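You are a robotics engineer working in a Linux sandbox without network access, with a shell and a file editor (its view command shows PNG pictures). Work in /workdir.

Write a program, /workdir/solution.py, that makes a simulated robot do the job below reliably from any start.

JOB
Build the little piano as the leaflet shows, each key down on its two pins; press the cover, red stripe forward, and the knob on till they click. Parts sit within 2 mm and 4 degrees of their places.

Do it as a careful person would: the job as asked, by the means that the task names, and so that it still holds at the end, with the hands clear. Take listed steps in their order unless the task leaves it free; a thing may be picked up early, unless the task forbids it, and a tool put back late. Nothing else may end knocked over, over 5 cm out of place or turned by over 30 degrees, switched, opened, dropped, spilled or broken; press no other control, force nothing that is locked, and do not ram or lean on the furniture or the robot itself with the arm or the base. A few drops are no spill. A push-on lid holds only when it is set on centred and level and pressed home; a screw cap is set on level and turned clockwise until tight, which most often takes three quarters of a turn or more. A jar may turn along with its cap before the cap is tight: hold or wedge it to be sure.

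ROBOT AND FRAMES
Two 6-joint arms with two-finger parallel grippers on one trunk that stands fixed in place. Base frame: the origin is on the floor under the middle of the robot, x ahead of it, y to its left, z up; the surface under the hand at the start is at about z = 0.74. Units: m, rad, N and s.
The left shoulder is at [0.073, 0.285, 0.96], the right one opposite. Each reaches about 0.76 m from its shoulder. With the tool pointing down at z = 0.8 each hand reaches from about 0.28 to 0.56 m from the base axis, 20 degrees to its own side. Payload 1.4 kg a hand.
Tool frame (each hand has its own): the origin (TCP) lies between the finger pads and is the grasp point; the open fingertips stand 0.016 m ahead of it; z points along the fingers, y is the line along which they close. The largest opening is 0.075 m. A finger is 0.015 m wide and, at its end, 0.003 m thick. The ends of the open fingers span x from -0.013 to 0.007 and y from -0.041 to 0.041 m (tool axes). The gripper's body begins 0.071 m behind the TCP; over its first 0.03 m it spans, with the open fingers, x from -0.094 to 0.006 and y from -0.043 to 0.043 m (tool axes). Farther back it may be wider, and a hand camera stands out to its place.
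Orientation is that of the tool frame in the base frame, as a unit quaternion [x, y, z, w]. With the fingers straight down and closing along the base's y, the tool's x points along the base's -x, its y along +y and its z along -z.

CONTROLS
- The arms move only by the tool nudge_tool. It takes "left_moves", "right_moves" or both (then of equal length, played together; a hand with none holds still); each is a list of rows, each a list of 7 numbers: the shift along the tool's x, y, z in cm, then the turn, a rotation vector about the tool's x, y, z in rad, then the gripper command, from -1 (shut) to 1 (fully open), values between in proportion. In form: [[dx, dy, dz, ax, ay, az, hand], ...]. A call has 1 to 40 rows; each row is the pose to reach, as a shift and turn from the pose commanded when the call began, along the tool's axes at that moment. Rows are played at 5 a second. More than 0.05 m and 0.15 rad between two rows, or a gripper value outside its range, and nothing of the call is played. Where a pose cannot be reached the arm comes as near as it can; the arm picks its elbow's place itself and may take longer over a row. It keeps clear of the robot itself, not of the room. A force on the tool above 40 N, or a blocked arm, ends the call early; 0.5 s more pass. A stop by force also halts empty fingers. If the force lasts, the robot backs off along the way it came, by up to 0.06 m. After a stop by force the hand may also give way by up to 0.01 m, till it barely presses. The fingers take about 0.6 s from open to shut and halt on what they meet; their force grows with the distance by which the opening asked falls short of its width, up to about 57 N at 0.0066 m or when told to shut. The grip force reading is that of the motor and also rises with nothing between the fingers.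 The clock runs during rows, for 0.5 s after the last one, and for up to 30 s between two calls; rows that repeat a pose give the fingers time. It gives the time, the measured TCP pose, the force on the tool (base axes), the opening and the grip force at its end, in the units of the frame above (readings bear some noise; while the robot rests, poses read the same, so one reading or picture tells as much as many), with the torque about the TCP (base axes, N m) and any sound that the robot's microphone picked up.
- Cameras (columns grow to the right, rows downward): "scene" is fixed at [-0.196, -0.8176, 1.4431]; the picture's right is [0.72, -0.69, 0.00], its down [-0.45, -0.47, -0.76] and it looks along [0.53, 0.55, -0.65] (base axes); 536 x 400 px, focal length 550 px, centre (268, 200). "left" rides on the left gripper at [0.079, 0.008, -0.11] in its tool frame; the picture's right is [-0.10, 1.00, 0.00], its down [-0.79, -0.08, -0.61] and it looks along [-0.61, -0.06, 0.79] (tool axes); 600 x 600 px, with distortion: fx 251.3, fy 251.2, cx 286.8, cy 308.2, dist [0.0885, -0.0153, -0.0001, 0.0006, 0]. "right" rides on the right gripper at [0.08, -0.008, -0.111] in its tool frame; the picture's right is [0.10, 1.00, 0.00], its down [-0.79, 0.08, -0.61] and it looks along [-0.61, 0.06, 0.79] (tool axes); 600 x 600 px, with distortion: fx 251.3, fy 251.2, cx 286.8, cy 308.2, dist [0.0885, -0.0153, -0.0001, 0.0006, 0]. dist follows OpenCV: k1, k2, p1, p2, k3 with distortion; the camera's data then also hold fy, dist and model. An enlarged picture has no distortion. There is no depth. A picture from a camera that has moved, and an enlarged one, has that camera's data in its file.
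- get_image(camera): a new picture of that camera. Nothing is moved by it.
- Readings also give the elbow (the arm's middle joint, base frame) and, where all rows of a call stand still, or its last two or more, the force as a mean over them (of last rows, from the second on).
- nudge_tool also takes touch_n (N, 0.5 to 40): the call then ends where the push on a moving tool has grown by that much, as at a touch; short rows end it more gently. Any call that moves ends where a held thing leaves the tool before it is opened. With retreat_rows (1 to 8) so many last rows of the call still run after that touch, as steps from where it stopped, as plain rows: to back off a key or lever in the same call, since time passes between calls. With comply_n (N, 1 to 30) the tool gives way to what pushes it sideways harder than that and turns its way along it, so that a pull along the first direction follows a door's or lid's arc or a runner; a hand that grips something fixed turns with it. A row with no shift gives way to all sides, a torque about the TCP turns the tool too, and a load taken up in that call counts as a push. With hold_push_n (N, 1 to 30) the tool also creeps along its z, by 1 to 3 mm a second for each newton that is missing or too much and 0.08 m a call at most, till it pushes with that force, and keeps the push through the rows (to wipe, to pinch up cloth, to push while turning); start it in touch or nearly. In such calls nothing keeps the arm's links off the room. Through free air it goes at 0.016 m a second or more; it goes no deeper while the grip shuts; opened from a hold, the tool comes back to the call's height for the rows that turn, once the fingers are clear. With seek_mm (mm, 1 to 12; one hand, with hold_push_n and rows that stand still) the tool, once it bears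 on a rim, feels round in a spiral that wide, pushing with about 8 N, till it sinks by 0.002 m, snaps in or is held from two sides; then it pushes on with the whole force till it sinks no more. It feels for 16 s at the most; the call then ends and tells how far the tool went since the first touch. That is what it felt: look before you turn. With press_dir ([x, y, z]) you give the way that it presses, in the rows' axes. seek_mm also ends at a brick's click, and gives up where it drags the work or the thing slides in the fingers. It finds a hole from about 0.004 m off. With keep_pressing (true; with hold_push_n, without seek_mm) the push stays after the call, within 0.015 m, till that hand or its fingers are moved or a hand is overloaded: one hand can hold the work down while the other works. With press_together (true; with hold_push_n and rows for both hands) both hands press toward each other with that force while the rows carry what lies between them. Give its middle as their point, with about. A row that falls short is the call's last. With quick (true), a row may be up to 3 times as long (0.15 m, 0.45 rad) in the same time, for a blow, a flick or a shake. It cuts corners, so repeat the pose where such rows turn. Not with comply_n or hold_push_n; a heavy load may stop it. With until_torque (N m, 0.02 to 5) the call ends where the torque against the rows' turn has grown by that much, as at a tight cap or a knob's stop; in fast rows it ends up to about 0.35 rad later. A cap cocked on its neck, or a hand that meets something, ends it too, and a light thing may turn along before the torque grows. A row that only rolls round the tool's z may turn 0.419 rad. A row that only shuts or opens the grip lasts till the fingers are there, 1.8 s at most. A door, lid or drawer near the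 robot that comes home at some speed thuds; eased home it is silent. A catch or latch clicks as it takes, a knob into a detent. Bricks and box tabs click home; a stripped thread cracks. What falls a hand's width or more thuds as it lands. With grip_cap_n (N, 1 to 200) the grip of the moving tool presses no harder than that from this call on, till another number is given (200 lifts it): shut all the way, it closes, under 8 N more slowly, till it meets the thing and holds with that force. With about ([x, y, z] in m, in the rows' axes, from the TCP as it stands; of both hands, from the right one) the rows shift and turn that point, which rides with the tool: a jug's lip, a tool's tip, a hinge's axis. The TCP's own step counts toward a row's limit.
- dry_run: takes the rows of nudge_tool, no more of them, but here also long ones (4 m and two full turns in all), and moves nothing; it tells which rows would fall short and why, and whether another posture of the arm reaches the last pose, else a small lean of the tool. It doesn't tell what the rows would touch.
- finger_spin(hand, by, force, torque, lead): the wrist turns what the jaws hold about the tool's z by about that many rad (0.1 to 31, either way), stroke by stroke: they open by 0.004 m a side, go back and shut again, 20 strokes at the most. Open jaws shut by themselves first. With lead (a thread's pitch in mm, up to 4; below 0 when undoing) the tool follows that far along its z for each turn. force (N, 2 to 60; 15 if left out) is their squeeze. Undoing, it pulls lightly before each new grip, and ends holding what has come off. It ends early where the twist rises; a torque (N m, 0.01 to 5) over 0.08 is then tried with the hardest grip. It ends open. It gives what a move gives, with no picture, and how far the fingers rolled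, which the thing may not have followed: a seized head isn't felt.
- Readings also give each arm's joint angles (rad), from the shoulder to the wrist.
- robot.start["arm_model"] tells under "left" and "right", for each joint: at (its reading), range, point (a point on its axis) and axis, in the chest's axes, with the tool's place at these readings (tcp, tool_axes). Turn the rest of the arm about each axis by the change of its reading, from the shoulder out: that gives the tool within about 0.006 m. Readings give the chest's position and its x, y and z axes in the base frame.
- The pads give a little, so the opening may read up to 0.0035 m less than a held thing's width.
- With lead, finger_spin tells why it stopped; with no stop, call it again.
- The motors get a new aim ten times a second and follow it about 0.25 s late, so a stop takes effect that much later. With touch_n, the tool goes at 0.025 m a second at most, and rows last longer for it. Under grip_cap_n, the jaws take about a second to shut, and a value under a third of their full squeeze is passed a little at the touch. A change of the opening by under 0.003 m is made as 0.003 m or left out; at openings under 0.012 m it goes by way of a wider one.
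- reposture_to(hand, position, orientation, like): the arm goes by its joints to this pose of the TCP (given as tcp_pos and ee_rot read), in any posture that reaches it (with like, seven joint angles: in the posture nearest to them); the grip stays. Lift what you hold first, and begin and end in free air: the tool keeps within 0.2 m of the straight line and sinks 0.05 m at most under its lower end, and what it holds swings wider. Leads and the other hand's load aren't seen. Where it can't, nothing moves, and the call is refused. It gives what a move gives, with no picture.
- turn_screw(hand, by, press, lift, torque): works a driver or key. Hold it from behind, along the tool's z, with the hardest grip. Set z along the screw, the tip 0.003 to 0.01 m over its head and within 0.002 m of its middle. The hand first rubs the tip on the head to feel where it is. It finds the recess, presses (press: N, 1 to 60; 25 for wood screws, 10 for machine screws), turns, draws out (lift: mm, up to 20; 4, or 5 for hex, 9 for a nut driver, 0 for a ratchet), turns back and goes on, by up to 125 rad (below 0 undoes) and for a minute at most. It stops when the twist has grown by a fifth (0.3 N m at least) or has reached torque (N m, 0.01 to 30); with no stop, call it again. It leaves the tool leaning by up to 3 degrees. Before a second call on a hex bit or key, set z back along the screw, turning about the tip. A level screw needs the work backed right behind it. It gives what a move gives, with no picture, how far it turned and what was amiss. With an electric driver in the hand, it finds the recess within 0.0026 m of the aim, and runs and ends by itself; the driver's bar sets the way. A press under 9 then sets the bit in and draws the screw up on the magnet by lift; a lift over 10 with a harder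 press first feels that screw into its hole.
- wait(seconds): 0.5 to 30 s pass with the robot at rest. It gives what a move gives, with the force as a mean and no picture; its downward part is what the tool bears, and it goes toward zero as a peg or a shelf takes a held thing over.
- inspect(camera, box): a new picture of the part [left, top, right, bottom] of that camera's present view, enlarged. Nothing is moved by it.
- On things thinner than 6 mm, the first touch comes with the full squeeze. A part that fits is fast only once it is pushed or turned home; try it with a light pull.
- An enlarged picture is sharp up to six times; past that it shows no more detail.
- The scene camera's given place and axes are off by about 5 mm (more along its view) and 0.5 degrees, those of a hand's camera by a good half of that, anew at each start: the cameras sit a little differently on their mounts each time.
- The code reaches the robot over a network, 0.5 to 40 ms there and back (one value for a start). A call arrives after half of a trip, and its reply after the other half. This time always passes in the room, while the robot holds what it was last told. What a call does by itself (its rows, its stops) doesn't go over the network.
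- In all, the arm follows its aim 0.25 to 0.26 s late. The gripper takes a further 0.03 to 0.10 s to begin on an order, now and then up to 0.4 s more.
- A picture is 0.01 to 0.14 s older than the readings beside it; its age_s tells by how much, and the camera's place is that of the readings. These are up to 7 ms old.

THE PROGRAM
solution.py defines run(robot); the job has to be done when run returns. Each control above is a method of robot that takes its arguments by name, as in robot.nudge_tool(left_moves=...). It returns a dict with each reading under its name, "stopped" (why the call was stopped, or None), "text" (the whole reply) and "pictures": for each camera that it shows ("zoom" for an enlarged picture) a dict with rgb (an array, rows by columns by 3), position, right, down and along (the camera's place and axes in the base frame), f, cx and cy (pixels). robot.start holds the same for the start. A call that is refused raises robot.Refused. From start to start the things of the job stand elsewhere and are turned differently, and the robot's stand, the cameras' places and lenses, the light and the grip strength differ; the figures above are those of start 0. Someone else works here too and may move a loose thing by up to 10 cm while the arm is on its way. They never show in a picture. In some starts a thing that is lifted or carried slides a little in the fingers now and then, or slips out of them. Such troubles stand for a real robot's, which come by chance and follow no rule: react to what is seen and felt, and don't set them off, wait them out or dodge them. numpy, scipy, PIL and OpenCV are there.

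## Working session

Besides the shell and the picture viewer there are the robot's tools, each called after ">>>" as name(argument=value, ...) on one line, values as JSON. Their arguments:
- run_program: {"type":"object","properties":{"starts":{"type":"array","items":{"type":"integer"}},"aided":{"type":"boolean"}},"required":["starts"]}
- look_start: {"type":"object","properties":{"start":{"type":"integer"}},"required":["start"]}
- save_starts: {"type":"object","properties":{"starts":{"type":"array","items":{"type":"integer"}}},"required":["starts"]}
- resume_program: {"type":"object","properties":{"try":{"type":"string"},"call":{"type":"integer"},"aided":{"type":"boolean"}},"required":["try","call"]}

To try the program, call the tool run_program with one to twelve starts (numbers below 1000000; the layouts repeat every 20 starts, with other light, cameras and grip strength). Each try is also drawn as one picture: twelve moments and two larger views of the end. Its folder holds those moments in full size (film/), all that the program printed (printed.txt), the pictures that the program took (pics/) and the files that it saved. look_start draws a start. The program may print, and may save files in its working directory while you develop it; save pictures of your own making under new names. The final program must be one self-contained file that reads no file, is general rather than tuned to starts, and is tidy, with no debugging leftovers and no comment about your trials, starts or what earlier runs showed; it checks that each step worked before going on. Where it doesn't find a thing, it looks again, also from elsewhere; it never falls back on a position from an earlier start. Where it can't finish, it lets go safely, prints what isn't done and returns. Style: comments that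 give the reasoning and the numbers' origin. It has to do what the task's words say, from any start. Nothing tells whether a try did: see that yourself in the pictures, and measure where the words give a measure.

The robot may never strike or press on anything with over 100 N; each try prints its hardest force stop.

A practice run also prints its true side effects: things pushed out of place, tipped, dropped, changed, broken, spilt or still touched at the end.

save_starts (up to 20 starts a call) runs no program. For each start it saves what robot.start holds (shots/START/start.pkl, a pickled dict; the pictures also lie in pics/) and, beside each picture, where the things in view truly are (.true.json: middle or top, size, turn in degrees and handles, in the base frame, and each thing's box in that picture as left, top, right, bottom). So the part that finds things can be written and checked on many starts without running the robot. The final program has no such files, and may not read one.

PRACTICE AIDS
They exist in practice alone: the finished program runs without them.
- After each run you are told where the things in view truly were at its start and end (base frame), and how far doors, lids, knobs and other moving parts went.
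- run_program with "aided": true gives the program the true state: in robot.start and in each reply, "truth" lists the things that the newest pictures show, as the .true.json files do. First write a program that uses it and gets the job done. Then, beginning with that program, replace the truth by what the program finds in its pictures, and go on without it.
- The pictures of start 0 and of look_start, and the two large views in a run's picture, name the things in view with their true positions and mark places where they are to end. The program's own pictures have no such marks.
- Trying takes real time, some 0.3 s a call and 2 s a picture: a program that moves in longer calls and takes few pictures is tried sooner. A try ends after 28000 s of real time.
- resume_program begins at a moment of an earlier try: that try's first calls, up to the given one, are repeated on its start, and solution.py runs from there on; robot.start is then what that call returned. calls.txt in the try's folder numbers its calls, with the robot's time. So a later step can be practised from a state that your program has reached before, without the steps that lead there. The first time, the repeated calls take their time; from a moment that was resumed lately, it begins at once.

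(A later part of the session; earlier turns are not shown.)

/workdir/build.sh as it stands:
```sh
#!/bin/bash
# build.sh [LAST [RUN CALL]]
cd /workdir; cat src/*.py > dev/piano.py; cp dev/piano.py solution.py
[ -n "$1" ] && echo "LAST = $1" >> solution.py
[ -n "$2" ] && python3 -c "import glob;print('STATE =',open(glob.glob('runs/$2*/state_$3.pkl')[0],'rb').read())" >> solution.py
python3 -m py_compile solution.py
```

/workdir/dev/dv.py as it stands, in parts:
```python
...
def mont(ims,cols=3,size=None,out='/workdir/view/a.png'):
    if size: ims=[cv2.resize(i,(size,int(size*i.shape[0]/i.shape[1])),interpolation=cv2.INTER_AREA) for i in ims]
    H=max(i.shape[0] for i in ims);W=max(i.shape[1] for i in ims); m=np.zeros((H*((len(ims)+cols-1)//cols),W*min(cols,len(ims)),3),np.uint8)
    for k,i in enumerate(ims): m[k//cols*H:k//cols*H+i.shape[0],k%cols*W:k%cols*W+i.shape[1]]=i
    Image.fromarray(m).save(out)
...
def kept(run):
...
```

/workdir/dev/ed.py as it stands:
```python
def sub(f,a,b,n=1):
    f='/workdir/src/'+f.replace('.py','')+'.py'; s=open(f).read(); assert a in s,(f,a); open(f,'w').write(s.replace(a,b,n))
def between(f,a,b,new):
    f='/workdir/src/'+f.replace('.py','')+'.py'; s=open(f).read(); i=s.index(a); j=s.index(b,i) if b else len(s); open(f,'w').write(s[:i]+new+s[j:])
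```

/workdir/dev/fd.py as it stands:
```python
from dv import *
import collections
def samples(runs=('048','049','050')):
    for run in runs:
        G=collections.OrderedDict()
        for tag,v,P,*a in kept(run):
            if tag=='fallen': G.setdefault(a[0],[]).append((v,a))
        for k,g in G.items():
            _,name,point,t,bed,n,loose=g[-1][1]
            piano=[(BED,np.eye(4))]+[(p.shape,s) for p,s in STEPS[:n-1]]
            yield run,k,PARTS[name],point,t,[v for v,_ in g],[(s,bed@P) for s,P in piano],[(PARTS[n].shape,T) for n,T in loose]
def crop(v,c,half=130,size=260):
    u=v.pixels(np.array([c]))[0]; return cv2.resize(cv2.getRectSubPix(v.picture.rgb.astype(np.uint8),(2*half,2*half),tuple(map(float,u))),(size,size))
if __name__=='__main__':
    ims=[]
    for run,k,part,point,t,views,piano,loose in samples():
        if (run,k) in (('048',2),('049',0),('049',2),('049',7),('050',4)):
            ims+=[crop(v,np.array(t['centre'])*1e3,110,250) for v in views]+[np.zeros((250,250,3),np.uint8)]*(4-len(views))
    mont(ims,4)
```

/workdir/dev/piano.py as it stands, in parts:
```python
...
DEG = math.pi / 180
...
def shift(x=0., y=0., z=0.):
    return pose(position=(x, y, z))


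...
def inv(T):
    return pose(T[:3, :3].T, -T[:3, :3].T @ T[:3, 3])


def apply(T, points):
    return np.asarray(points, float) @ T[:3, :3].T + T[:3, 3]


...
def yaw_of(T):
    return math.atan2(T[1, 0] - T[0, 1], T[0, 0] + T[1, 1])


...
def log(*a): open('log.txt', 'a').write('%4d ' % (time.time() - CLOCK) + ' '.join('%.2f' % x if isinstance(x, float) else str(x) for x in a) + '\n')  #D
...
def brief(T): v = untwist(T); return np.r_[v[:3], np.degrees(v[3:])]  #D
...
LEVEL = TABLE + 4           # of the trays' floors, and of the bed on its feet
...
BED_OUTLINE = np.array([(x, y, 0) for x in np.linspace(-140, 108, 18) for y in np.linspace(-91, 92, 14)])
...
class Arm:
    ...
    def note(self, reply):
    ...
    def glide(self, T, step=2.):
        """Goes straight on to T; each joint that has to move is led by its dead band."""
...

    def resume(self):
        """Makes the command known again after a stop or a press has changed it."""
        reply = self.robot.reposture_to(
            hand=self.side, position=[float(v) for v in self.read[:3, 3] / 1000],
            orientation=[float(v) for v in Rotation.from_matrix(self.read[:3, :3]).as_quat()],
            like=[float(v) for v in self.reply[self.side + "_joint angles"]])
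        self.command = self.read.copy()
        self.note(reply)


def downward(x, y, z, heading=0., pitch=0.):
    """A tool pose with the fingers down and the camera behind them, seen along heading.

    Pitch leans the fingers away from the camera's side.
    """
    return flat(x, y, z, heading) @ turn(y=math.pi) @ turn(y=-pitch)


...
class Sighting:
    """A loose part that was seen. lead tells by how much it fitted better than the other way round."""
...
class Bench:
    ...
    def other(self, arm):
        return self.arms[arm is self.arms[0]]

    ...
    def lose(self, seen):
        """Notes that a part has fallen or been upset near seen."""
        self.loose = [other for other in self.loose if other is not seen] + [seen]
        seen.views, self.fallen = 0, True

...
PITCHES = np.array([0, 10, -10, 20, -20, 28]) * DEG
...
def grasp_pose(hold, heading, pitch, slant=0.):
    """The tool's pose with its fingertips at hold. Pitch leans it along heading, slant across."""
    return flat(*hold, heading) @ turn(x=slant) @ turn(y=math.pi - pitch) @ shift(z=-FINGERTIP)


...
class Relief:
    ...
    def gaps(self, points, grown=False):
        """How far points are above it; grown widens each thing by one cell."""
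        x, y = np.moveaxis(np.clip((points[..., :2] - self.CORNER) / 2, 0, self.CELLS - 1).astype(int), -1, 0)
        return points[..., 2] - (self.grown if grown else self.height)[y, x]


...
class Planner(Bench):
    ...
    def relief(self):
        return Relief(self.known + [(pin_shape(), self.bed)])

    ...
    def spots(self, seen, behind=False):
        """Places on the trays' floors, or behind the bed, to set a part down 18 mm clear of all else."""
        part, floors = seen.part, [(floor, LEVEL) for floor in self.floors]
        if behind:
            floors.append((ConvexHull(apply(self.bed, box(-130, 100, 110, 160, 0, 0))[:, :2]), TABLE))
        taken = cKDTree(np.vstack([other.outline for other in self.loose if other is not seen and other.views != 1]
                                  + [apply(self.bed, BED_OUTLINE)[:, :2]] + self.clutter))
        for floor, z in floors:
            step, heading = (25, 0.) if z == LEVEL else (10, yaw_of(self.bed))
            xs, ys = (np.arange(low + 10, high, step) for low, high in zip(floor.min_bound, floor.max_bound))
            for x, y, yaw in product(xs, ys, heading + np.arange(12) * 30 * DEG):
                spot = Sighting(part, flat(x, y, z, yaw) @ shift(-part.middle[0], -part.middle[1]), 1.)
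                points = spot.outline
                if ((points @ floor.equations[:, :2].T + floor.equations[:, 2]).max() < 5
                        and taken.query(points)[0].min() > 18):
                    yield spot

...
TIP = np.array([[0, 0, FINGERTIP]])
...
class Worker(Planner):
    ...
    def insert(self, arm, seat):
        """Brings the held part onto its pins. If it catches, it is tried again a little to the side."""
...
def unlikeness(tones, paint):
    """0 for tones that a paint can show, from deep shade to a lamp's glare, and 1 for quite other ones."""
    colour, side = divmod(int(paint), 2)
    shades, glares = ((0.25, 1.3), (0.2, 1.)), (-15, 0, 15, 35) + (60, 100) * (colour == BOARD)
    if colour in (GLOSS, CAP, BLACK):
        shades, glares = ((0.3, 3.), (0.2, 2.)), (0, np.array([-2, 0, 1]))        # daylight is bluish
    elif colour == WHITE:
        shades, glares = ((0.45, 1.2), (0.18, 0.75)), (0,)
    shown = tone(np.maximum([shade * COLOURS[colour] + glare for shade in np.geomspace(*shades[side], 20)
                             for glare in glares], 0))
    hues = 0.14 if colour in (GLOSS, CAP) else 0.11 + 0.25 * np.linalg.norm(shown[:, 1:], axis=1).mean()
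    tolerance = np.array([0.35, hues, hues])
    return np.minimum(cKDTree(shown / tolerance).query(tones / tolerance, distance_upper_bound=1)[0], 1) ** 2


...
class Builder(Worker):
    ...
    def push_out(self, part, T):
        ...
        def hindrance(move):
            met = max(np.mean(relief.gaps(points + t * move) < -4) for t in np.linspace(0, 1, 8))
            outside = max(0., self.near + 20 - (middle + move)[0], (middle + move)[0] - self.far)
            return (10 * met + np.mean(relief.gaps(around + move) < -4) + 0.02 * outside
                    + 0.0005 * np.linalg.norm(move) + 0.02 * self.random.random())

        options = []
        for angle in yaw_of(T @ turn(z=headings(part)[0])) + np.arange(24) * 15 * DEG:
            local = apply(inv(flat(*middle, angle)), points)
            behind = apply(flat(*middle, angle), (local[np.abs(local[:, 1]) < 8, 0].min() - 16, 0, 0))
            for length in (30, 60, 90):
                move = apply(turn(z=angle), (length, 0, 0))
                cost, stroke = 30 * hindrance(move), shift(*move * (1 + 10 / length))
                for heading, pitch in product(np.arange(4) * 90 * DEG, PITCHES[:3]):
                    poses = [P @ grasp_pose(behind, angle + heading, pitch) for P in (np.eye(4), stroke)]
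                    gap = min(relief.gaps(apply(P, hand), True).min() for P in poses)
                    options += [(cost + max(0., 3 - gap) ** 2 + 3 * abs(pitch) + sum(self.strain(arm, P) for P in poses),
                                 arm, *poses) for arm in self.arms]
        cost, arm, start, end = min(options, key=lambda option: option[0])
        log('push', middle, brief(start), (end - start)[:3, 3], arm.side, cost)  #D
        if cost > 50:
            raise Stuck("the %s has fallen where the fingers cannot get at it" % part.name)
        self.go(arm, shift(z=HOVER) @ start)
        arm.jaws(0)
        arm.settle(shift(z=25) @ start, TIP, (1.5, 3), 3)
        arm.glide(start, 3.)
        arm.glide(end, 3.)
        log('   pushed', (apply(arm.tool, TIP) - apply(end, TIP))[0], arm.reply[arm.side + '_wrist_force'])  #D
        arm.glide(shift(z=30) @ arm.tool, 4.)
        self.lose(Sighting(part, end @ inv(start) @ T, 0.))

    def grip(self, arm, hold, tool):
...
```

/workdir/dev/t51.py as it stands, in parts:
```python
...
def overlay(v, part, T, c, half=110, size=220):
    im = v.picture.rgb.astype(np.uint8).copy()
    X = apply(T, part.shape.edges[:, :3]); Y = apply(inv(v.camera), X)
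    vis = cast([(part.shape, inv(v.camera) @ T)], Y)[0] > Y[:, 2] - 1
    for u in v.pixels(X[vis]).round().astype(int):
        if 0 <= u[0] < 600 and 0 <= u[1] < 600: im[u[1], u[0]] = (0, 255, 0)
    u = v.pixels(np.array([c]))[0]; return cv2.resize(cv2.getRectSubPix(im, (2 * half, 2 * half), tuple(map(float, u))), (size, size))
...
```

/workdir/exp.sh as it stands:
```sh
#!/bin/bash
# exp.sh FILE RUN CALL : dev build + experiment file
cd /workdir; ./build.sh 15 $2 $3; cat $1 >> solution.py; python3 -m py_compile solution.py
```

```bash
cd /workdir/dev; python3 - <<'EOF'
from ed import *
sub('j_fallen', "shades, glares = ((0.3, 3.), (0.2, 2.)), (0, np.array([-2, 0, 1]))        # daylight is bluish", "shades, glares = ((0.3, 3.), (0.2, 2.)), (0,)")
EOF
cd ..; (cat dev/xe.py; echo "SEED=1; LAST=11") > /tmp/x.py; ./exp.sh /tmp/x.py 051_start35 437; cat dev/lr.py
```

```text
import sys,glob,re
for d in sorted(glob.glob('/workdir/runs/%s*'%sys.argv[1])):
    print('==',d.split('/')[-1])
    for l in open(d+'/log.txt'):
        w=l[5:].split()
        if not w: continue
        s=re.sub(r'\s+',' ',l[5:].strip()).replace('array','').replace('[ ','[')
        s=re.sub(r'(\d)\.\d?(?=[\] ,])',r'\1',s)
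        if w[0]=='CHECKPOINT' and w[2]=='dropped': print('@'+w[1],end=' ')
        elif w[0]=='DROPPED': print('\nDROP',' '.join(w[1:2]),end=' ')
        elif w[0]=='hunt': print('h%s'%re.findall(r'\] (-?\d\.\d+)',l)[0],end=' ')
        elif w[0]=='located': print('L',w[1],re.findall(r'\[.*?\]',s)[0],end=' ')
        elif w[0]=='TRUTH': print('T'+s[5:],end=' | ')
        elif w[0]=='hold' and len(w)>2 and w[2] in('left','right'): print('H',w[1],w[2],re.findall(r'\[.*?\]',s)[0],end=' ')
        elif w[0] in('gripped','taken','meeting'): print(w[0][:4],w[1],end=' ')
        elif w[0]=='at' and w[1]=='hold' and 'True' in l: print('HALT',s,end=' ')
        elif w[0]=='PLAY' and 'snap' not in l: print('!',s[5:110],end=' ')
        elif w[0] in('SLIPPED','STUCK'): print('!',s,end=' ')
        elif w[0]=='set': print('set',end=' ')
        elif w[0] in('draw','on'): print(s,end=' ')
        elif w[0]=='survey': print('s',end='')
        elif w[0]=='pick': print(' P',end=' ')
        elif w[0]=='felt': print('f'+w[1],end=' ')
    print()
```

>>> resume_program(try="051_start35", call=437, aided=true)

```text
start 35: the program crashed; ended at 807 s after 36 calls; force stops 0; side effects: none; picture: runs/057_start35/film.png
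truly, at the start (base frame, m): key bed middle [0.446, -0.057, 0.765], turned -89.0 degrees; c note key middle [0.37, 0.238, 0.752], turned -1.0 degrees; sharp key middle [0.465, -0.264, 0.758], turned -86.0 degrees; d note key middle [0.578, 0.238, 0.752], turned 1.0 degrees; sharp key middle [0.466, -0.31, 0.758], turned -89.0 degrees; e note key middle [0.318, 0.238, 0.752], turned 1.0 degrees; f note key middle [0.474, 0.238, 0.752], turned 2.0 degrees; sharp key middle [0.468, -0.356, 0.758], turned -88.0 degrees; g note key middle [0.422, 0.238, 0.752], turned 0.0 degrees; sharp key middle [0.469, -0.402, 0.758], turned -90.0 degrees; a note key middle [0.526, 0.238, 0.752], turned -1.0 degrees; sharp key middle [0.47, -0.448, 0.758], turned -87.0 degrees; b note key middle [0.32, -0.34, 0.752], turned -179.0 degrees; top c note key middle [0.372, -0.338, 0.752], turned -177.0 degrees; key cover middle [0.58, -0.352, 0.754], turned -88.0 degrees; volume knob middle [0.448, 0.363, 0.753], turned -90.0 degrees
truly, at the end (base frame, m): key bed middle [0.375, -0.022, 0.765], turned -96.0 degrees; c note key middle [0.375, 0.045, 0.767], turned -96.0 degrees; sharp key middle [0.465, -0.264, 0.758], turned -86.0 degrees; d note key middle [0.373, 0.021, 0.767], turned -96.0 degrees; sharp key middle [0.466, -0.31, 0.758], turned -89.0 degrees; e note key middle [0.371, -0.001, 0.767], turned -96.0 degrees; f note key middle [0.369, -0.025, 0.767], turned -96.0 degrees; sharp key middle [0.468, -0.356, 0.758], turned -88.0 degrees; g note key middle [0.366, -0.048, 0.767], turned -96.0 degrees; sharp key middle [0.469, -0.402, 0.758], turned -90.0 degrees; a note key middle [0.364, -0.072, 0.767], turned -96.0 degrees; sharp key middle [0.426, -0.165, 0.746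], turned 106.0 degrees; b note key middle [0.362, -0.095, 0.767], turned -96.0 degrees; top c note key middle [0.359, -0.118, 0.767], turned -96.0 degrees; key cover middle [0.58, -0.352, 0.754], turned -88.0 degrees; volume knob middle [0.448, 0.363, 0.753], turned -90.0 degrees
:
  File "<frozen runpy>", line 203, in _run_module_as_main
  File "<frozen runpy>", line 88, in _run_code
  File "solution.py", line 2431, in run
    w.add(part, seat)
    ~~~~~^^^^^^^^^^^^
  File "solution.py", line 2306, in add
    if step(part, seat):
       ~~~~^^^^^^^^^^^^
  File "solution.py", line 2287, in find_again
    T = next((T for T in (self.locate(part, point) for point in points) if T is not None), None)
  File "solution.py", line 2287, in <genexpr>
    T = next((T for T in (self.locate(part, point) for point in points) if T is not None), None)
                         ^^^^^^^^^^^^^^^^^^^^^^^^^^^^^^^^^^^^^^^^^^^^^^
  File "solution.py", line 2287, in <genexpr>
    T = next((T for T in (self.locate(part, point) for point in points) if T is not None), None)
                          ~~~~~~~~~~~^^^^^^^^^^^^^
  File "solution.py", line 2413, in locate
    T = _locate(self, part, point)
  File "solution.py", line 2100, in locate
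    views = [view for view in (self.look_at(point, 270., *angles) for angles in ALL_SIDES) if view]
                              ^^^^^^^^^^^^^^^^^^^^^^^^^^^^^^^^^^^^^^^^^^^^^^^^^^^^^^^^^^^^
  File "solution.py", line 2100, in <genexpr>
    views = [view for view in (self.look_at(point, 270., *angles) for angles in ALL_SIDES) if view]
                               ~~~~~~~~~~~~^^^^^^^^^^^^^^^^^^^^^^
  File "solution.py", line 1054, in look_at
    self.go(arm, T)
    ~~~~~~~^^^^^^^^
  File "solution.py", line 1047, in go
    arm.move(T)
    ~~~~~~~~^^^
  File "solution.py", line 698, in move
    self.play(path + [q1])
    ~~~~~~~~~^^^^^^^^^^^^^
  File "solution.py", line 681, in play
    self.resume()
    ~~~~~~~~~~~^^
  File "solution.py", line 755, in resume
    reply = self.robot.reposture_to(
        hand=self.side, position=[float(v) for v in self.read[:3, 3] / 1000],
        orientation=[float(v) for v in Rotation.from_matrix(self.read[:3, :3]).as_quat()],
        like=[float(v) for v in self.reply[self.side + "_joint angles"]])
  File "solution.py", line 2352, in call
    def call(**k): self.calls += 1; return f(**k)  #D
                                           ~^^^^^
           ~~~~~~~~~~~~^^
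Refused: it found no way there; nothing moved
```

```bash
cd /workdir; cut -c1-330 runs/057_start35/log.txt | tail -20; tail -5 runs/057_start35/calls.txt | cut -c1-300
```

```text
   0 CHECKPOINT 437 sharp
  15 hunt sharp 5 [ 409.6 -206.8] 0.49 [ 395.2 -147.7  741.6   45.4   46.7  -79.4]
  32 hunt sharp 5 [ 414.5 -159.   748.7] 0.38 [ 395.4 -145.7  748.    70.3   74.2  -67. ]
  35 located 0.42 [ 414.7 -158.9  746.5] [-99.8  -1.6  -6.3] ['0.42/0', '0.41/0', '0.39/18', '0.29/176']
  38 TRUTH (array([ 428., -155.,  746.]), 90, 71.0) found (94, 107)
  39 push [ 414.7 -158.9  746.5] [ 487.  -138.3  762.5  108.4  143.7   -0. ] [-96.2 -27.5   0. ] right 1.81
  41    land [ 1.  -0.2  1. ] [ 2.3 -1.8  0.8 -0.2 -2.  -0.9] 440
  57    pushed [54.7 10.3 18.5] [6.5, 1.0, 0.7]
  66 PLAY right None None 0.00 [" can: row 12 (row 12: the arm would meet the robot's body; short by 0.005 m and 0.087 rad)"]
468 798.5 s nudge_tool
469 798.5 s get_image
470 803.8 s nudge_tool
471 803.9 s get_image
472 806.8 s nudge_tool
```

```bash
cd /workdir; ls runs/057_start35 runs/057_start35/film runs/057_start35/pics | head -50; sed -n 450,472p runs/057_start35/calls.txt
```

```text
runs/057_start35:
calls.txt
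film
film.png
kept.pkl
log.txt
pics
printed.txt
solution.py
state_437.pkl

runs/057_start35/film:
00_717s.png
01_717s.png
02_756s.png
03_756s.png
04_756s.png
05_756s.png
06_798s.png
07_798s.png
08_798s.png
09_798s.png
10_807s.png
11_807s.png

runs/057_start35/pics:
492_right.json
492_right.png
494_right.json
494_right.png
496_right.json
496_right.png
498_right.json
498_right.png
500_right.json
500_right.png
502_right.json
502_right.png
504_right.json
504_right.png
506_right.json
506_right.png
509_right.json
509_right.png
511_right.json
511_right.png
512_right.json
512_right.png
521_right.json
521_right.png
450 748.1 s nudge_tool
451 748.1 s get_image
452 753.1 s nudge_tool
453 753.1 s get_image
454 756.0 s nudge_tool
455 756.1 s get_image
456 759.4 s nudge_tool
457 759.4 s get_image
458 769.2 s get_image
459 771.9 s nudge_tool
460 773.6 s nudge_tool
461 777.5 s nudge_tool
462 780.3 s nudge_tool
463 788.0 s nudge_tool
464 790.7 s nudge_tool
465 792.0 s nudge_tool
466 795.5 s nudge_tool
467 795.5 s get_image
468 798.5 s nudge_tool
469 798.5 s get_image
470 803.8 s nudge_tool
471 803.9 s get_image
472 806.8 s nudge_tool
```

```bash
cd /workdir; python3 - <<'EOF'
import sys; sys.path.insert(0,'dev')
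from dv import *
ims=[np.array(Image.open(f).convert('RGB')) for f in ['runs/057_start35/pics/512_right.png','runs/057_start35/pics/521_right.png','runs/057_start35/film/06_798s.png']]
mont(ims,3,420)
EOF
```

```text
(no output)
```

View /workdir/view/a.png

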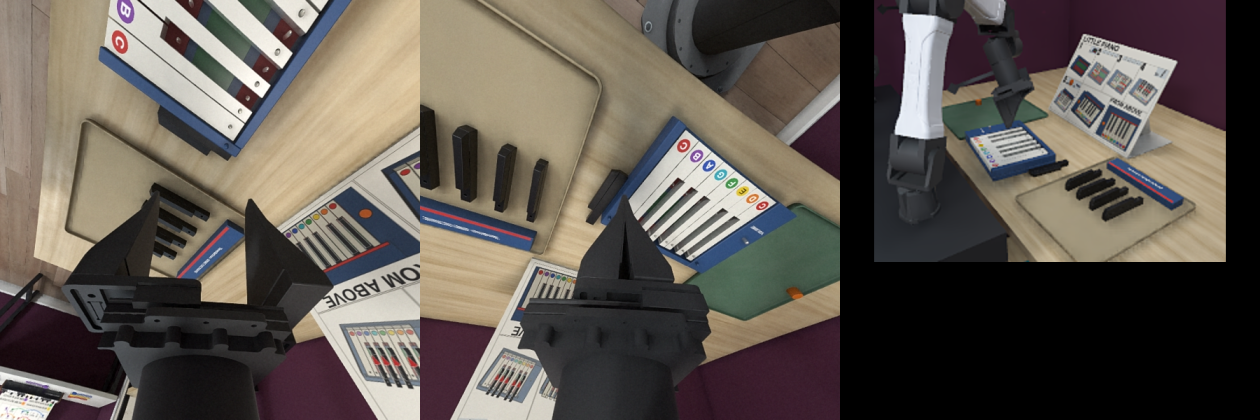

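```bash
cd /workdir/dev; python3 - <<'EOF'
from ed import *
sub('k_build', '''                cost, stroke = 30 * hindrance(move), shift(*move * (1 + 10 / length))
                for heading, pitch in product(np.arange(4) * 90 * DEG, PITCHES[:3]):
                    poses = [P @ grasp_pose(behind, angle + heading, pitch) for P in (np.eye(4), stroke)]
                    gap = min(relief.gaps(apply(P, hand), True).min() for P in poses)
                    options += [(cost + max(0., 3 - gap) ** 2 + 3 * abs(pitch) + sum(self.strain(arm, P) for P in poses),
                                 arm, *poses) for arm in self.arms]
        cost, arm, start, end = min(options, key=lambda option: option[0])
        log('push', middle, brief(start), (end - start)[:3, 3], arm.side, cost)  #D
''', '''                hindered, stroke = 30 * hindrance(move), np.linspace(0, move * (1 + 10 / length), 9)
                for heading, pitch in product(np.arange(4) * 90 * DEG, PITCHES[:3]):
                    start = grasp_pose(behind, angle + heading, pitch)
                    gap = relief.gaps(apply(start, hand) + stroke[:, None], True).min()
                    for arm in self.arms:
                        strain = self.strain(arm, start) + self.strain(arm, shift(*stroke[-1]) @ start)
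                        options.append((hindered + max(0., 3 - gap) ** 2 + 3 * abs(pitch) + strain, arm, start, stroke))
        cost, arm, start, stroke = min(options, key=lambda option: option[0])
        log('push', middle, brief(start), stroke[-1], arm.side, cost)  #D
''')
sub('k_build', '''        arm.glide(start, 3.)
        arm.glide(end, 3.)
        log('   pushed', (apply(arm.tool, TIP) - apply(end, TIP))[0], arm.reply[arm.side + '_wrist_force'])  #D
        arm.glide(shift(z=30) @ arm.tool, 4.)
        self.lose(Sighting(part, end @ inv(start) @ T, 0.))
''', '''        for move in stroke[::2]:
            arm.glide(shift(*move) @ start, 3.)
            log('   pushed', (apply(arm.tool, TIP) - move - apply(start, TIP))[0], arm.reply[arm.side + '_wrist_force'])  #D
            if np.linalg.norm(apply(arm.tool, TIP) - move - apply(start, TIP)) > 8:      # it has met something heavier
                break
        arm.glide(shift(z=30) @ arm.tool, 4.)
        self.lose(Sighting(part, shift(*move) @ T, 0.))
''')
between('e_arm', "    def resume(self", "def downward(", '''    def resume(self):
        """Makes the command known again after a stop or a press has changed it.

        Close to the robot's body, the pose where the arm stands may be refused.
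        """
        self.command = self.read.copy()
        for T in (self.read, shift(20, 0, 20) @ self.read, shift(60, 0, 40) @ self.read):
            with suppress(self.robot.Refused):
                self.note(self.robot.reposture_to(
                    hand=self.side, position=[float(v) for v in T[:3, 3] / 1000],
                    orientation=[float(v) for v in Rotation.from_matrix(T[:3, :3]).as_quat()],
                    like=[float(v) for v in self.reply[self.side + "_joint angles"]]))
                self.command = T
                return


''')
EOF
sed -i "s/elif w\[0\] in('draw','on')/elif w[0] in('push','pushed')/" lr.py
cd ..; (cat dev/xe.py; echo "SEED=1; LAST=11") > /tmp/x.py; ./exp.sh /tmp/x.py 051_start35 437
```

```text
(no output)
```

>>> resume_program(try="051_start35", call=437, aided=true)

```text
start 35: the program ran to its end; ended at 1305 s after 279 calls; force stops 0; side effects: none; picture: runs/058_start35/film.png
truly, at the start (base frame, m): key bed middle [0.446, -0.057, 0.765], turned -89.0 degrees; c note key middle [0.37, 0.238, 0.752], turned -1.0 degrees; sharp key middle [0.465, -0.264, 0.758], turned -86.0 degrees; d note key middle [0.578, 0.238, 0.752], turned 1.0 degrees; sharp key middle [0.466, -0.31, 0.758], turned -89.0 degrees; e note key middle [0.318, 0.238, 0.752], turned 1.0 degrees; f note key middle [0.474, 0.238, 0.752], turned 2.0 degrees; sharp key middle [0.468, -0.356, 0.758], turned -88.0 degrees; g note key middle [0.422, 0.238, 0.752], turned 0.0 degrees; sharp key middle [0.469, -0.402, 0.758], turned -90.0 degrees; a note key middle [0.526, 0.238, 0.752], turned -1.0 degrees; sharp key middle [0.47, -0.448, 0.758], turned -87.0 degrees; b note key middle [0.32, -0.34, 0.752], turned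 -179.0 degrees; top c note key middle [0.372, -0.338, 0.752], turned -177.0 degrees; key cover middle [0.58, -0.352, 0.754], turned -88.0 degrees; volume knob middle [0.448, 0.363, 0.753], turned -90.0 degrees
truly, at the end (base frame, m): key bed middle [0.391, -0.018, 0.765], turned -88.0 degrees; c note key middle [0.382, 0.048, 0.767], turned -88.0 degrees; sharp key middle [0.408, 0.011, 0.773], turned -88.0 degrees; d note key middle [0.383, 0.024, 0.767], turned -88.0 degrees; sharp key middle [0.409, -0.03, 0.773], turned -88.0 degrees; e note key middle [0.383, 0.001, 0.767], turned -88.0 degrees; f note key middle [0.384, -0.023, 0.767], turned -88.0 degrees; sharp key middle [0.407, 0.039, 0.773], turned -88.0 degrees; g note key middle [0.386, -0.046, 0.767], turned -88.0 degrees; sharp key middle [0.437, 0.192, 0.758], turned 60.0 degrees; a note key middle [0.386, -0.069, 0.767], turned -88.0 degrees; sharp key middle [0.365, 0.168, 0.758], turned 92.0 degrees; b note key middle [0.387, -0.093, 0.767], turned -88.0 degrees; top c note key middle [0.388, -0.117, 0.767], turned -88.0 degrees; key cover middle [0.58, -0.352, 0.754], turned -88.0 degrees; volume knob middle [0.448, 0.363, 0.753], turned -90.0 degrees
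built
```

```bash
cd /workdir; python3 dev/lr.py 058 | cut -c1-2000
```

```text
== 058_start35
h0.49 h0.39 L 0.41 [414 -158 745] T (([428, -155, 746]), 90, 71.0) found (92, 98) | push [414 -158 745] [340 -160 761 -2 180 0 ] [100 2 0 ] right 3.44 pushed [-0 -0 -0] [0, 0, 0] pushed [-4 -0 1] [-2, -0, 1] pushed [-5 -1 2] [-1, -0, 1] pushed [-4 -1 3] [-2, -1, 1] pushed [-3 -0 3] [-3, 0, 2] h0.70 L 0.74 [504 -155 745] T (([515, -153, 746]), 90, 91.0) found (90, 175) | H 3.57 right [270 90 10] grip 26.40 meet 0.62 take 11.50 set  P f0.38  P 
DROP sharp @550 h0.66 L 0.70 [408 -194 747] T (([422, -191, 746]), 90, 76.0) found (86, -96) | H 3.48 right [270 90 0] grip 26.90 meet 0.50 take 11.40 set  P f-0.05  P 
DROP sharp @634 h0.57 L 0.62 [429 -242 752] T (([444, -237, 754]), 75, -88.0) found (78, -85) | H 3.83 right [90 90 0] grip 27.20 meet 0.71 take 9.60 set set set  P f0.27 
```

```bash
cd /workdir; (cat dev/xe.py; echo "SEED=2; LAST=8") > /tmp/x.py; ./exp.sh /tmp/x.py 044_start102 247
```

```text
(no output)
```

>>> resume_program(try="044_start102", call=247, aided=true)

```text
start 102: the program ran to its end; ended at 1617 s after 544 calls; force stops 0; side effects: none; picture: runs/059_start102/film.png
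truly, at the start (base frame, m): key bed middle [0.421, -0.09, 0.765], turned -149.0 degrees; c note key middle [0.374, 0.207, 0.752], turned -3.0 degrees; sharp key middle [0.462, -0.298, 0.758], turned -88.0 degrees; d note key middle [0.582, 0.201, 0.752], turned -1.0 degrees; sharp key middle [0.462, -0.344, 0.758], turned -91.0 degrees; e note key middle [0.322, 0.208, 0.752], turned -1.0 degrees; f note key middle [0.478, 0.204, 0.752], turned 0.0 degrees; sharp key middle [0.463, -0.39, 0.758], turned -90.0 degrees; g note key middle [0.426, 0.205, 0.752], turned -2.0 degrees; sharp key middle [0.462, -0.436, 0.758], turned -92.0 degrees; a note key middle [0.53, 0.202, 0.752], turned -3.0 degrees; sharp key middle [0.462, -0.482, 0.758], turned -89.0 degrees; b note key middle [0.315, -0.37, 0.752], turned 179.0 degrees; top c note key middle [0.367, -0.37, 0.752], turned -179.0 degrees; key cover middle [0.575, -0.39, 0.754], turned -90.0 degrees; volume knob middle [0.515, 0.32, 0.753], turned -7.0 degrees
truly, at the end (base frame, m): key bed middle [0.372, -0.036, 0.765], turned -91.0 degrees; c note key middle [0.367, 0.031, 0.767], turned -91.0 degrees; sharp key middle [0.463, -0.298, 0.758], turned -88.0 degrees; d note key middle [0.367, 0.008, 0.767], turned -91.0 degrees; sharp key middle [0.463, -0.344, 0.758], turned -91.0 degrees; e note key middle [0.366, -0.016, 0.767], turned -91.0 degrees; f note key middle [0.366, -0.039, 0.767], turned -91.0 degrees; sharp key middle [0.463, -0.39, 0.758], turned -90.0 degrees; g note key middle [0.366, -0.064, 0.767], turned -91.0 degrees; sharp key middle [0.463, -0.436, 0.758], turned -92.0 degrees; a note key middle [0.365, -0.087, 0.767], turned -91.0 degrees; sharp key middle [0.463, -0.482, 0.758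], turned -89.0 degrees; b note key middle [0.365, -0.111, 0.767], turned -91.0 degrees; top c note key middle [0.338, -0.294, 0.757], turned -151.0 degrees; key cover middle [0.575, -0.39, 0.754], turned -90.0 degrees; volume knob middle [0.515, 0.32, 0.753], turned -7.0 degrees
there is no room to lay the top C down
```

```bash
cd /workdir; python3 dev/lr.py 059 | cut -c1-2000
```

```text
== 059_start102
 P 
DROP F @263 h0.69 L 0.74 [423 119 775] T (([433, 122, 774]), 20, -42.0) found (22, -42) | H 0.94 left [0 90 10] grip 11.60 set  P f0.66  P 
DROP G @342 h0.37 L 0.39 [370 -23 786] T (([380, -20, 786]), 2, -82.0) found (5, -83) | H 0.25 right [0 90 0] grip 11.60 set  P f-0.20  P 
DROP A @416 h0.41 L 0.46 [408 18 786] T (([419, 22, 787]), 3, -55.0) found (3, -56) | H 0.47 left [0 90 0] grip 11.40 set  P f0.21  P 
DROP B @487 h0.48 L 0.52 [320 -312 758] T (([334, -305, 757]), 92, -90.0) found (98, -152) | H 3.22 right [90 90 0] grip 15.20 meet 0.71 take 0.00 set ! right stopped in row 17 (right hand): the held thing left the tool; the commanded pose is now the measure ! SLIPPED [489 -81 783 125 -128 -0 ] h0.45 L 0.49 [466 -91 748] T (([475, -87, 748]), 180, -7.0) found (173, -8) | H 5.01 right [180 270 0] grip 11.40 meet 1.00 take 11.40 set  P f0.36  P 
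DROP top @769 h0.59 L 0.67 [322 -300 758] T (([336, -295, 757]), 4, -150.0) found (4, -150) | H 0.18 right [0 90 0] grip 21.60 ! STUCK there is no room to lay the top C down 
```

```bash
cd /workdir/dev; grep -n -A14 "gripped 15" ../runs/059_start102/log.txt | cut -c1-220; cat > t64.py <<'EOF'
from t51 import *
ims = []
for run in sys.argv[1:]:
  for tag, v, P, *a in kept(run):
    if tag == 'meet': ims.append(overlay(v, PARTS[a[0]], a[1], apply(a[1], PARTS[a[0]].middle), 220, 400))
mont(ims, 3)
EOF
python3 t64.py 058 059
```

```text
174: 369    gripped 15.20
175- 370 meeting 0.71 [array([ 58.3,  73.6, -34.4]), array([ 65.5, -67.6, -33.7])]
176- 378    at hold [16.9  7.6 -2.5 -1.2  2.9 -0.1] False
177- 379    taken 0.00 [0.1, -0.5, 0.9] [-3.1, 2.7, 0.4]
178- 383 set down [491.6 -75.9 740.    0.    0.   -1.7]
179- 385    clutter 0
180- 387    land [0.9 2.1 4.1] [ 3.4  1.7 -8.9  4.7 -1.6  2.9] 491
181- 388 PLAY right stopped in row 17 (right hand): the held thing left the tool; the commanded pose is now the measured one None 0.00 []
182- 388 SLIPPED [ 489.4  -81.8  783.2  125.1 -128.8   -0. ]
183- 402 hunt B 5 [484.2 -81.8] 0.45 [ 472.2  -97.8  755.8 -178.6   11.1   16.5]
184- 405 located 0.49 [466.9 -91.3 748.5] [-12.1   0.3 -99.3] ['0.49/0', '0.44/66', '0.42/177', '0.40/178']
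185- 407 TRUTH (array([475., -87., 748.]), 180, -7.0) found (173, -8)
186- 407 hold 5.01 right -5.50 [180. 270.   0.] [-12.    1.4 -99.3] 12.33 26.33
187- 410    land [1.5 0.8 1.4] [ 2.   2.9 -7.4  6.3  2.1  0.9] 499
188- 410    land [0.3 1.3 0.9] [ 0.9  1.3 -1.8  3.1  1.7  1.1] 499
```

View /workdir/view/a.png

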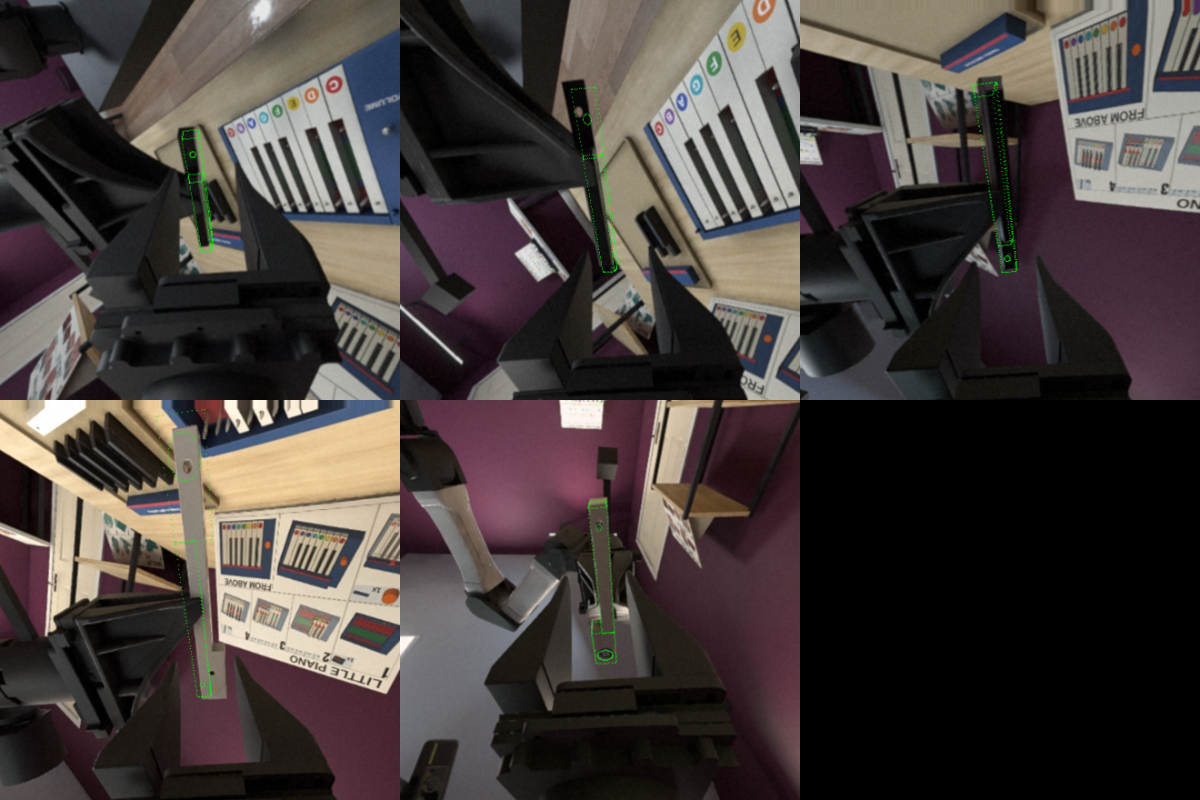

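```bash
cd /workdir/dev; python3 - <<'EOF'
from ed import *
sub('h_plan', '''        taken = cKDTree(np.vstack([other.outline for other in self.loose if other is not seen and other.views != 1]
                                  + [apply(self.bed, BED_OUTLINE)[:, :2]] + self.clutter))
''', '''        others = [other.outline for other in self.loose if other is not seen and other.views > 1]
        taken = cKDTree(np.vstack(others + [apply(self.bed, BED_OUTLINE)[:, :2]] + self.clutter))
''')
sub('h_plan', "step, heading = (25, 0.) if z == LEVEL else (10, yaw_of(self.bed))", "step, heading = 12 if behind else 25, 0. if z == LEVEL else yaw_of(self.bed)")
EOF
cd ..; (cat dev/xe.py; echo "SEED=3; LAST=15") > /tmp/x.py; ./exp.sh /tmp/x.py 042_start36 565
```

```text
(no output)
```

>>> resume_program(try="042_start36", call=565, aided=true)

```text
start 36: the program ran to its end; ended at 1155 s after 148 calls; force stops 0; side effects: none; picture: runs/060_start36/film.png
truly, at the start (base frame, m): key bed middle [0.439, -0.143, 0.765], turned 178.0 degrees; c note key middle [0.37, 0.138, 0.752], turned -1.0 degrees; d note key middle [0.578, 0.138, 0.752], turned 1.0 degrees; sharp key middle [0.462, -0.39, 0.758], turned -89.0 degrees; e note key middle [0.318, 0.138, 0.752], turned 1.0 degrees; f note key middle [0.474, 0.138, 0.752], turned 2.0 degrees; sharp key middle [0.464, -0.435, 0.758], turned -88.0 degrees; g note key middle [0.422, 0.138, 0.752], turned 0.0 degrees; sharp key middle [0.465, -0.481, 0.758], turned -90.0 degrees; a note key middle [0.526, 0.138, 0.752], turned -1.0 degrees; sharp key middle [0.359, -0.527, 0.758], turned -81.0 degrees; b note key middle [0.315, -0.421, 0.752], turned -179.0 degrees; top c note key middle [0.367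, -0.419, 0.752], turned -177.0 degrees; key cover middle [0.576, -0.431, 0.754], turned -88.0 degrees; volume knob middle [0.529, 0.27, 0.753], turned 59.0 degrees; beige key tray middle [0.449, -0.436, 0.746], turned -88.0 degrees
truly, at the end (base frame, m): key bed middle [0.379, -0.107, 0.765], turned -88.0 degrees; c note key middle [0.37, -0.041, 0.767], turned -87.0 degrees; sharp key middle [0.396, -0.078, 0.773], turned -88.0 degrees; d note key middle [0.371, -0.065, 0.767], turned -87.0 degrees; sharp key middle [0.4, -0.173, 0.773], turned -88.0 degrees; e note key middle [0.372, -0.088, 0.767], turned -88.0 degrees; f note key middle [0.373, -0.112, 0.767], turned -88.0 degrees; sharp key middle [0.398, -0.119, 0.773], turned -88.0 degrees; g note key middle [0.374, -0.135, 0.767], turned -88.0 degrees; sharp key middle [0.395, -0.05, 0.773], turned -88.0 degrees; a note key middle [0.374, -0.158, 0.767], turned -88.0 degrees; sharp key middle [0.399, -0.146, 0.773], turned -88.0 degrees; b note key middle [0.376, -0.182, 0.767], turned -88.0 degrees; top c note key middle [0.377, -0.206, 0.767], turned -88.0 degrees; key cover middle [0.451, -0.12, 0.788], turned -88.0 degrees; volume knob middle [0.356, -0.007, 0.788], turned 60.0 degrees
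built
```

```bash
cd /workdir; python3 dev/lr.py 060 | cut -c1-2000
```

```text
== 060_start36
 P 
DROP cover @581 h1.23 L 1.25 [546 -397 756] T (([560, -375, 759]), 2, -82.0) found (2, -84) | ss P  P 
DROP knob @649 h0.21 h0.76 L 0.78 [458 160 750] T (([460, 175, 753]), 0, 40.0) found (8, 142) | ss P 
```

```bash
cd /workdir; (cat dev/xe.py; echo "SEED=4; LAST=15; TILT=1.0") > /tmp/x.py; ./exp.sh /tmp/x.py 042_start36 565; python3 -c "
import numpy as np
for s in range(4,12):
    r=np.random.default_rng(s); print(s,[round(x,2) for x in (r.uniform(.1,1),r.uniform(-1,1),r.uniform(.1,1),r.uniform(-1,1))])"
```

```text
4 [0.95, 0.02, 0.98, -0.84]
5 [0.82, 0.62, 0.56, -0.43]
6 [0.58, -0.31, 0.43, -0.25]
7 [0.66, 0.79, 0.8, -0.55]
8 [0.39, 0.97, 0.39, 0.58]
9 [0.88, -0.43, 0.64, 0.56]
10 [0.96, -0.58, 0.85, -0.7]
11 [0.22, -0.0, 0.64, -0.94]
```

>>> resume_program(try="042_start36", call=565, aided=true)

```text
start 36: the program ran to its end; ended at 1265 s after 199 calls; force stops 0; side effects: none; picture: runs/061_start36/film.png
truly, at the start (base frame, m): key bed middle [0.439, -0.143, 0.765], turned 178.0 degrees; c note key middle [0.37, 0.138, 0.752], turned -1.0 degrees; d note key middle [0.578, 0.138, 0.752], turned 1.0 degrees; sharp key middle [0.462, -0.39, 0.758], turned -89.0 degrees; e note key middle [0.318, 0.138, 0.752], turned 1.0 degrees; f note key middle [0.474, 0.138, 0.752], turned 2.0 degrees; sharp key middle [0.464, -0.435, 0.758], turned -88.0 degrees; g note key middle [0.422, 0.138, 0.752], turned 0.0 degrees; sharp key middle [0.465, -0.481, 0.758], turned -90.0 degrees; a note key middle [0.526, 0.138, 0.752], turned -1.0 degrees; sharp key middle [0.359, -0.527, 0.758], turned -81.0 degrees; b note key middle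 [0.315, -0.421, 0.752], turned -179.0 degrees; top c note key middle [0.367, -0.419, 0.752], turned -177.0 degrees; key cover middle [0.576, -0.431, 0.754], turned -88.0 degrees; volume knob middle [0.529, 0.27, 0.753], turned 59.0 degrees; beige key tray middle [0.449, -0.436, 0.746], turned -88.0 degrees
truly, at the end (base frame, m): key bed middle [0.379, -0.107, 0.765], turned -88.0 degrees; c note key middle [0.37, -0.041, 0.767], turned -87.0 degrees; sharp key middle [0.396, -0.078, 0.773], turned -88.0 degrees; d note key middle [0.371, -0.065, 0.767], turned -87.0 degrees; sharp key middle [0.4, -0.173, 0.773], turned -88.0 degrees; e note key middle [0.372, -0.088, 0.767], turned -88.0 degrees; f note key middle [0.373, -0.112, 0.767], turned -88.0 degrees; sharp key middle [0.398, -0.119, 0.773], turned -88.0 degrees; g note key middle [0.374, -0.135, 0.767], turned -88.0 degrees; sharp key middle [0.395, -0.05, 0.773], turned -88.0 degrees; a note key middle [0.374, -0.158, 0.767], turned -88.0 degrees; sharp key middle [0.399, -0.146, 0.773], turned -88.0 degrees; b note key middle [0.376, -0.182, 0.767], turned -88.0 degrees; top c note key middle [0.377, -0.206, 0.767], turned -88.0 degrees; key cover middle [0.451, -0.12, 0.788], turned -88.0 degrees; volume knob middle [0.356, -0.007, 0.788], turned 124.0 degrees
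built
```

```bash
cd /workdir; python3 dev/lr.py 061 | cut -c1-2000
```

```text
== 061_start36
 P 
DROP cover @581 h0.58 L 0.88 [448 -151 789] T (([455, -135, 789]), 4, -87.0) found (3, -89) | H 0.66 right [0 0 0] grip 39.40 set ! right stopped in row 12 (right hand): the held thing left the tool; the commanded pose is now the measure ! SLIPPED [439 -282 835 -48 -171 -0] h1.09 L 1.12 [439 -254 783] T (([452, -239, 785]), 19, -39.0) found (15, -41) | H 1.06 right [0 0 10] ! right stopped in row 3 (right hand): the held thing left the tool; the commanded pose is now the measured grip 40.00 set  P  P 
DROP knob @684 h0.76 L 0.77 [374 -33 791] T (([379, -21, 789]), 89, 64.0) found (96, 74) | H 6.26 right [0 330 75] grip 21.20 set h0.77 L 0.79 [361 63 752] T (([365, 75, 753]), 0, 87.0) found (11, 139) | ss P 
```

```bash
cd /workdir; (cat dev/xe.py; echo "SEED=8; LAST=15; TILT=1.0") > /tmp/x.py; ./exp.sh /tmp/x.py 042_start36 565
```

```text
(no output)
```

>>> resume_program(try="042_start36", call=565, aided=true)

```text
start 36: the program ran to its end; ended at 2686 s after 809 calls; force stops 0; side effects: none; picture: runs/062_start36/film.png
truly, at the start (base frame, m): key bed middle [0.439, -0.143, 0.765], turned 178.0 degrees; c note key middle [0.37, 0.138, 0.752], turned -1.0 degrees; d note key middle [0.578, 0.138, 0.752], turned 1.0 degrees; sharp key middle [0.462, -0.39, 0.758], turned -89.0 degrees; e note key middle [0.318, 0.138, 0.752], turned 1.0 degrees; f note key middle [0.474, 0.138, 0.752], turned 2.0 degrees; sharp key middle [0.464, -0.435, 0.758], turned -88.0 degrees; g note key middle [0.422, 0.138, 0.752], turned 0.0 degrees; sharp key middle [0.465, -0.481, 0.758], turned -90.0 degrees; a note key middle [0.526, 0.138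, 0.752], turned -1.0 degrees; sharp key middle [0.359, -0.527, 0.758], turned -81.0 degrees; b note key middle [0.315, -0.421, 0.752], turned -179.0 degrees; top c note key middle [0.367, -0.419, 0.752], turned -177.0 degrees; key cover middle [0.576, -0.431, 0.754], turned -88.0 degrees; volume knob middle [0.529, 0.27, 0.753], turned 59.0 degrees; beige key tray middle [0.449, -0.436, 0.746], turned -88.0 degrees
truly, at the end (base frame, m): key bed middle [0.379, -0.107, 0.765], turned -88.0 degrees; c note key middle [0.37, -0.041, 0.767], turned -87.0 degrees; sharp key middle [0.396, -0.078, 0.773], turned -88.0 degrees; d note key middle [0.371, -0.065, 0.767], turned -87.0 degrees; sharp key middle [0.4, -0.173, 0.773], turned -88.0 degrees; e note key middle [0.372, -0.088, 0.767], turned -88.0 degrees; f note key middle [0.373, -0.112, 0.767], turned -88.0 degrees; sharp key middle [0.398, -0.119, 0.773], turned -88.0 degrees; g note key middle [0.374, -0.135, 0.767], turned -88.0 degrees; sharp key middle [0.395, -0.05, 0.773], turned -88.0 degrees; a note key middle [0.374, -0.158, 0.767], turned -88.0 degrees; sharp key middle [0.399, -0.146, 0.773], turned -88.0 degrees; b note key middle [0.376, -0.182, 0.767], turned -88.0 degrees; top c note key middle [0.377, -0.206, 0.767], turned -88.0 degrees; key cover middle [0.451, -0.12, 0.788], turned -87.0 degrees; volume knob middle [0.456, 0.248, 0.755], turned 82.0 degrees
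the knob would not go in
```

```bash
cd /workdir; python3 dev/lr.py 062 | cut -c1-2000
```

```text
== 062_start36
 P 
DROP cover @581 h1.25 L 1.27 [515 -329 758] T (([527, -308, 762]), 4, -100.0) found (4, -102) | ss P ! right stopped in row 6 (right hand): the held thing left the tool; the commanded pose is now the measured ! SLIPPED [455 -178 840 125 -126 -3 ] h1.11 h1.21 L 1.22 [503 -237 755] T (([511, -218, 757]), 4, -119.0) found (3, -121) | H 0.95 right [0 180 0] grip 39.80 set  P  P 
DROP knob @701 h0.71 L 0.74 [459 174 752] T (([461, 188, 755]), 89, -14.0) found (36, 147) | H 0.66 left [0 195 5] grip 17.20 set h0.71 L 0.75 [457 169 752] T (([459, 183, 755]), 89, 74.0) found (8, 1) | ssssH 0.51 left [0 285 5] grip 25.00 set h0.70 L 0.74 [457 170 752] T (([460, 183, 755]), 89, 76.0) found (10, 161) | ssssH 0.49 left [0 270 5] grip 17.40 set h0.71 L 0.73 [458 174 752] T (([459, 187, 755]), 89, -91.0) found (9, -1) | ssssH 0.49 left [0 285 -5] grip 17.60 set h0.69 L 0.72 [457 182 752] T (([459, 196, 755]), 89, -77.0) found (22, 1) | H 0.99 left [0 300 5] grip 17.20 set h0.68 L 0.73 [452 192 752] T (([454, 206, 755]), 89, -58.0) found (34, 7) | H 0.57 left [0 315 -5] grip 17.40 set h0.70 L 0.74 [463 192 752] T (([464, 205, 755]), 89, -45.0) found (39, 108) | H 1.22 left [0 210 -5] grip 17.20 set h0.70 L 0.73 [455 191 752] T (([456, 205, 755]), 89, 66.0) found (17, -1) | H 0.43 left [0 405 -5] grip 17.20 set h0.72 L 0.74 [454 189 753] T (([456, 203, 755]), 89, 51.0) found (34, -5) | H 0.78 left [0 390 -5] grip 17.40 set h0.73 L 0.74 [463 196 752] T (([464, 212, 755]), 89, -152.0) found (43, 145) | H 0.59 left [0 225 -5] grip 17.40 set h0.68 L 0.73 [458 193 752] T (([459, 206, 755]), 89, 76.0) found (10, 0) | ssssH 0.52 left [0 90 -5] grip 17.60 set h0.68 L 0.72 [458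 193 752] T (([460, 207, 755]), 89, 93.0) found (9, 1) | ssssH 0.65 left [0 285 -5] grip 17.60 set h0.69 L 0.72 [456 198 752] T (([458, 211, 755]), 89, 105.0) found (18, 1) | H 0.73 left [0 315 5] grip 25.20 set h0.68 L 0.72 [458 204 752] T (([460, 218, 755]), 89, 109.0) found (18, 1) | H 0.48 left [0 300 5] grip 17.60 set h0.67 L 0.72 [457 204 752] T (([460, 218, 755]), 89, 121.0) found (34, 111) | H 0.83 left [0 210 -5] grip 17.20 set h0.68 L 0.72 [453 200 752] T (([455, 214, 755]), 89, 63.0) found (22, -2) | H 0.46 left [0 225 -5] grip 17.40 set h0.68 L 0.73 [458 211 752] T (([459, 224, 755]), 89, 77.0) found (11, 149) | ssssH 0.45 left [0 105 -5] grip 17.40 set h0.67 L 0.72 [456 218 75
```

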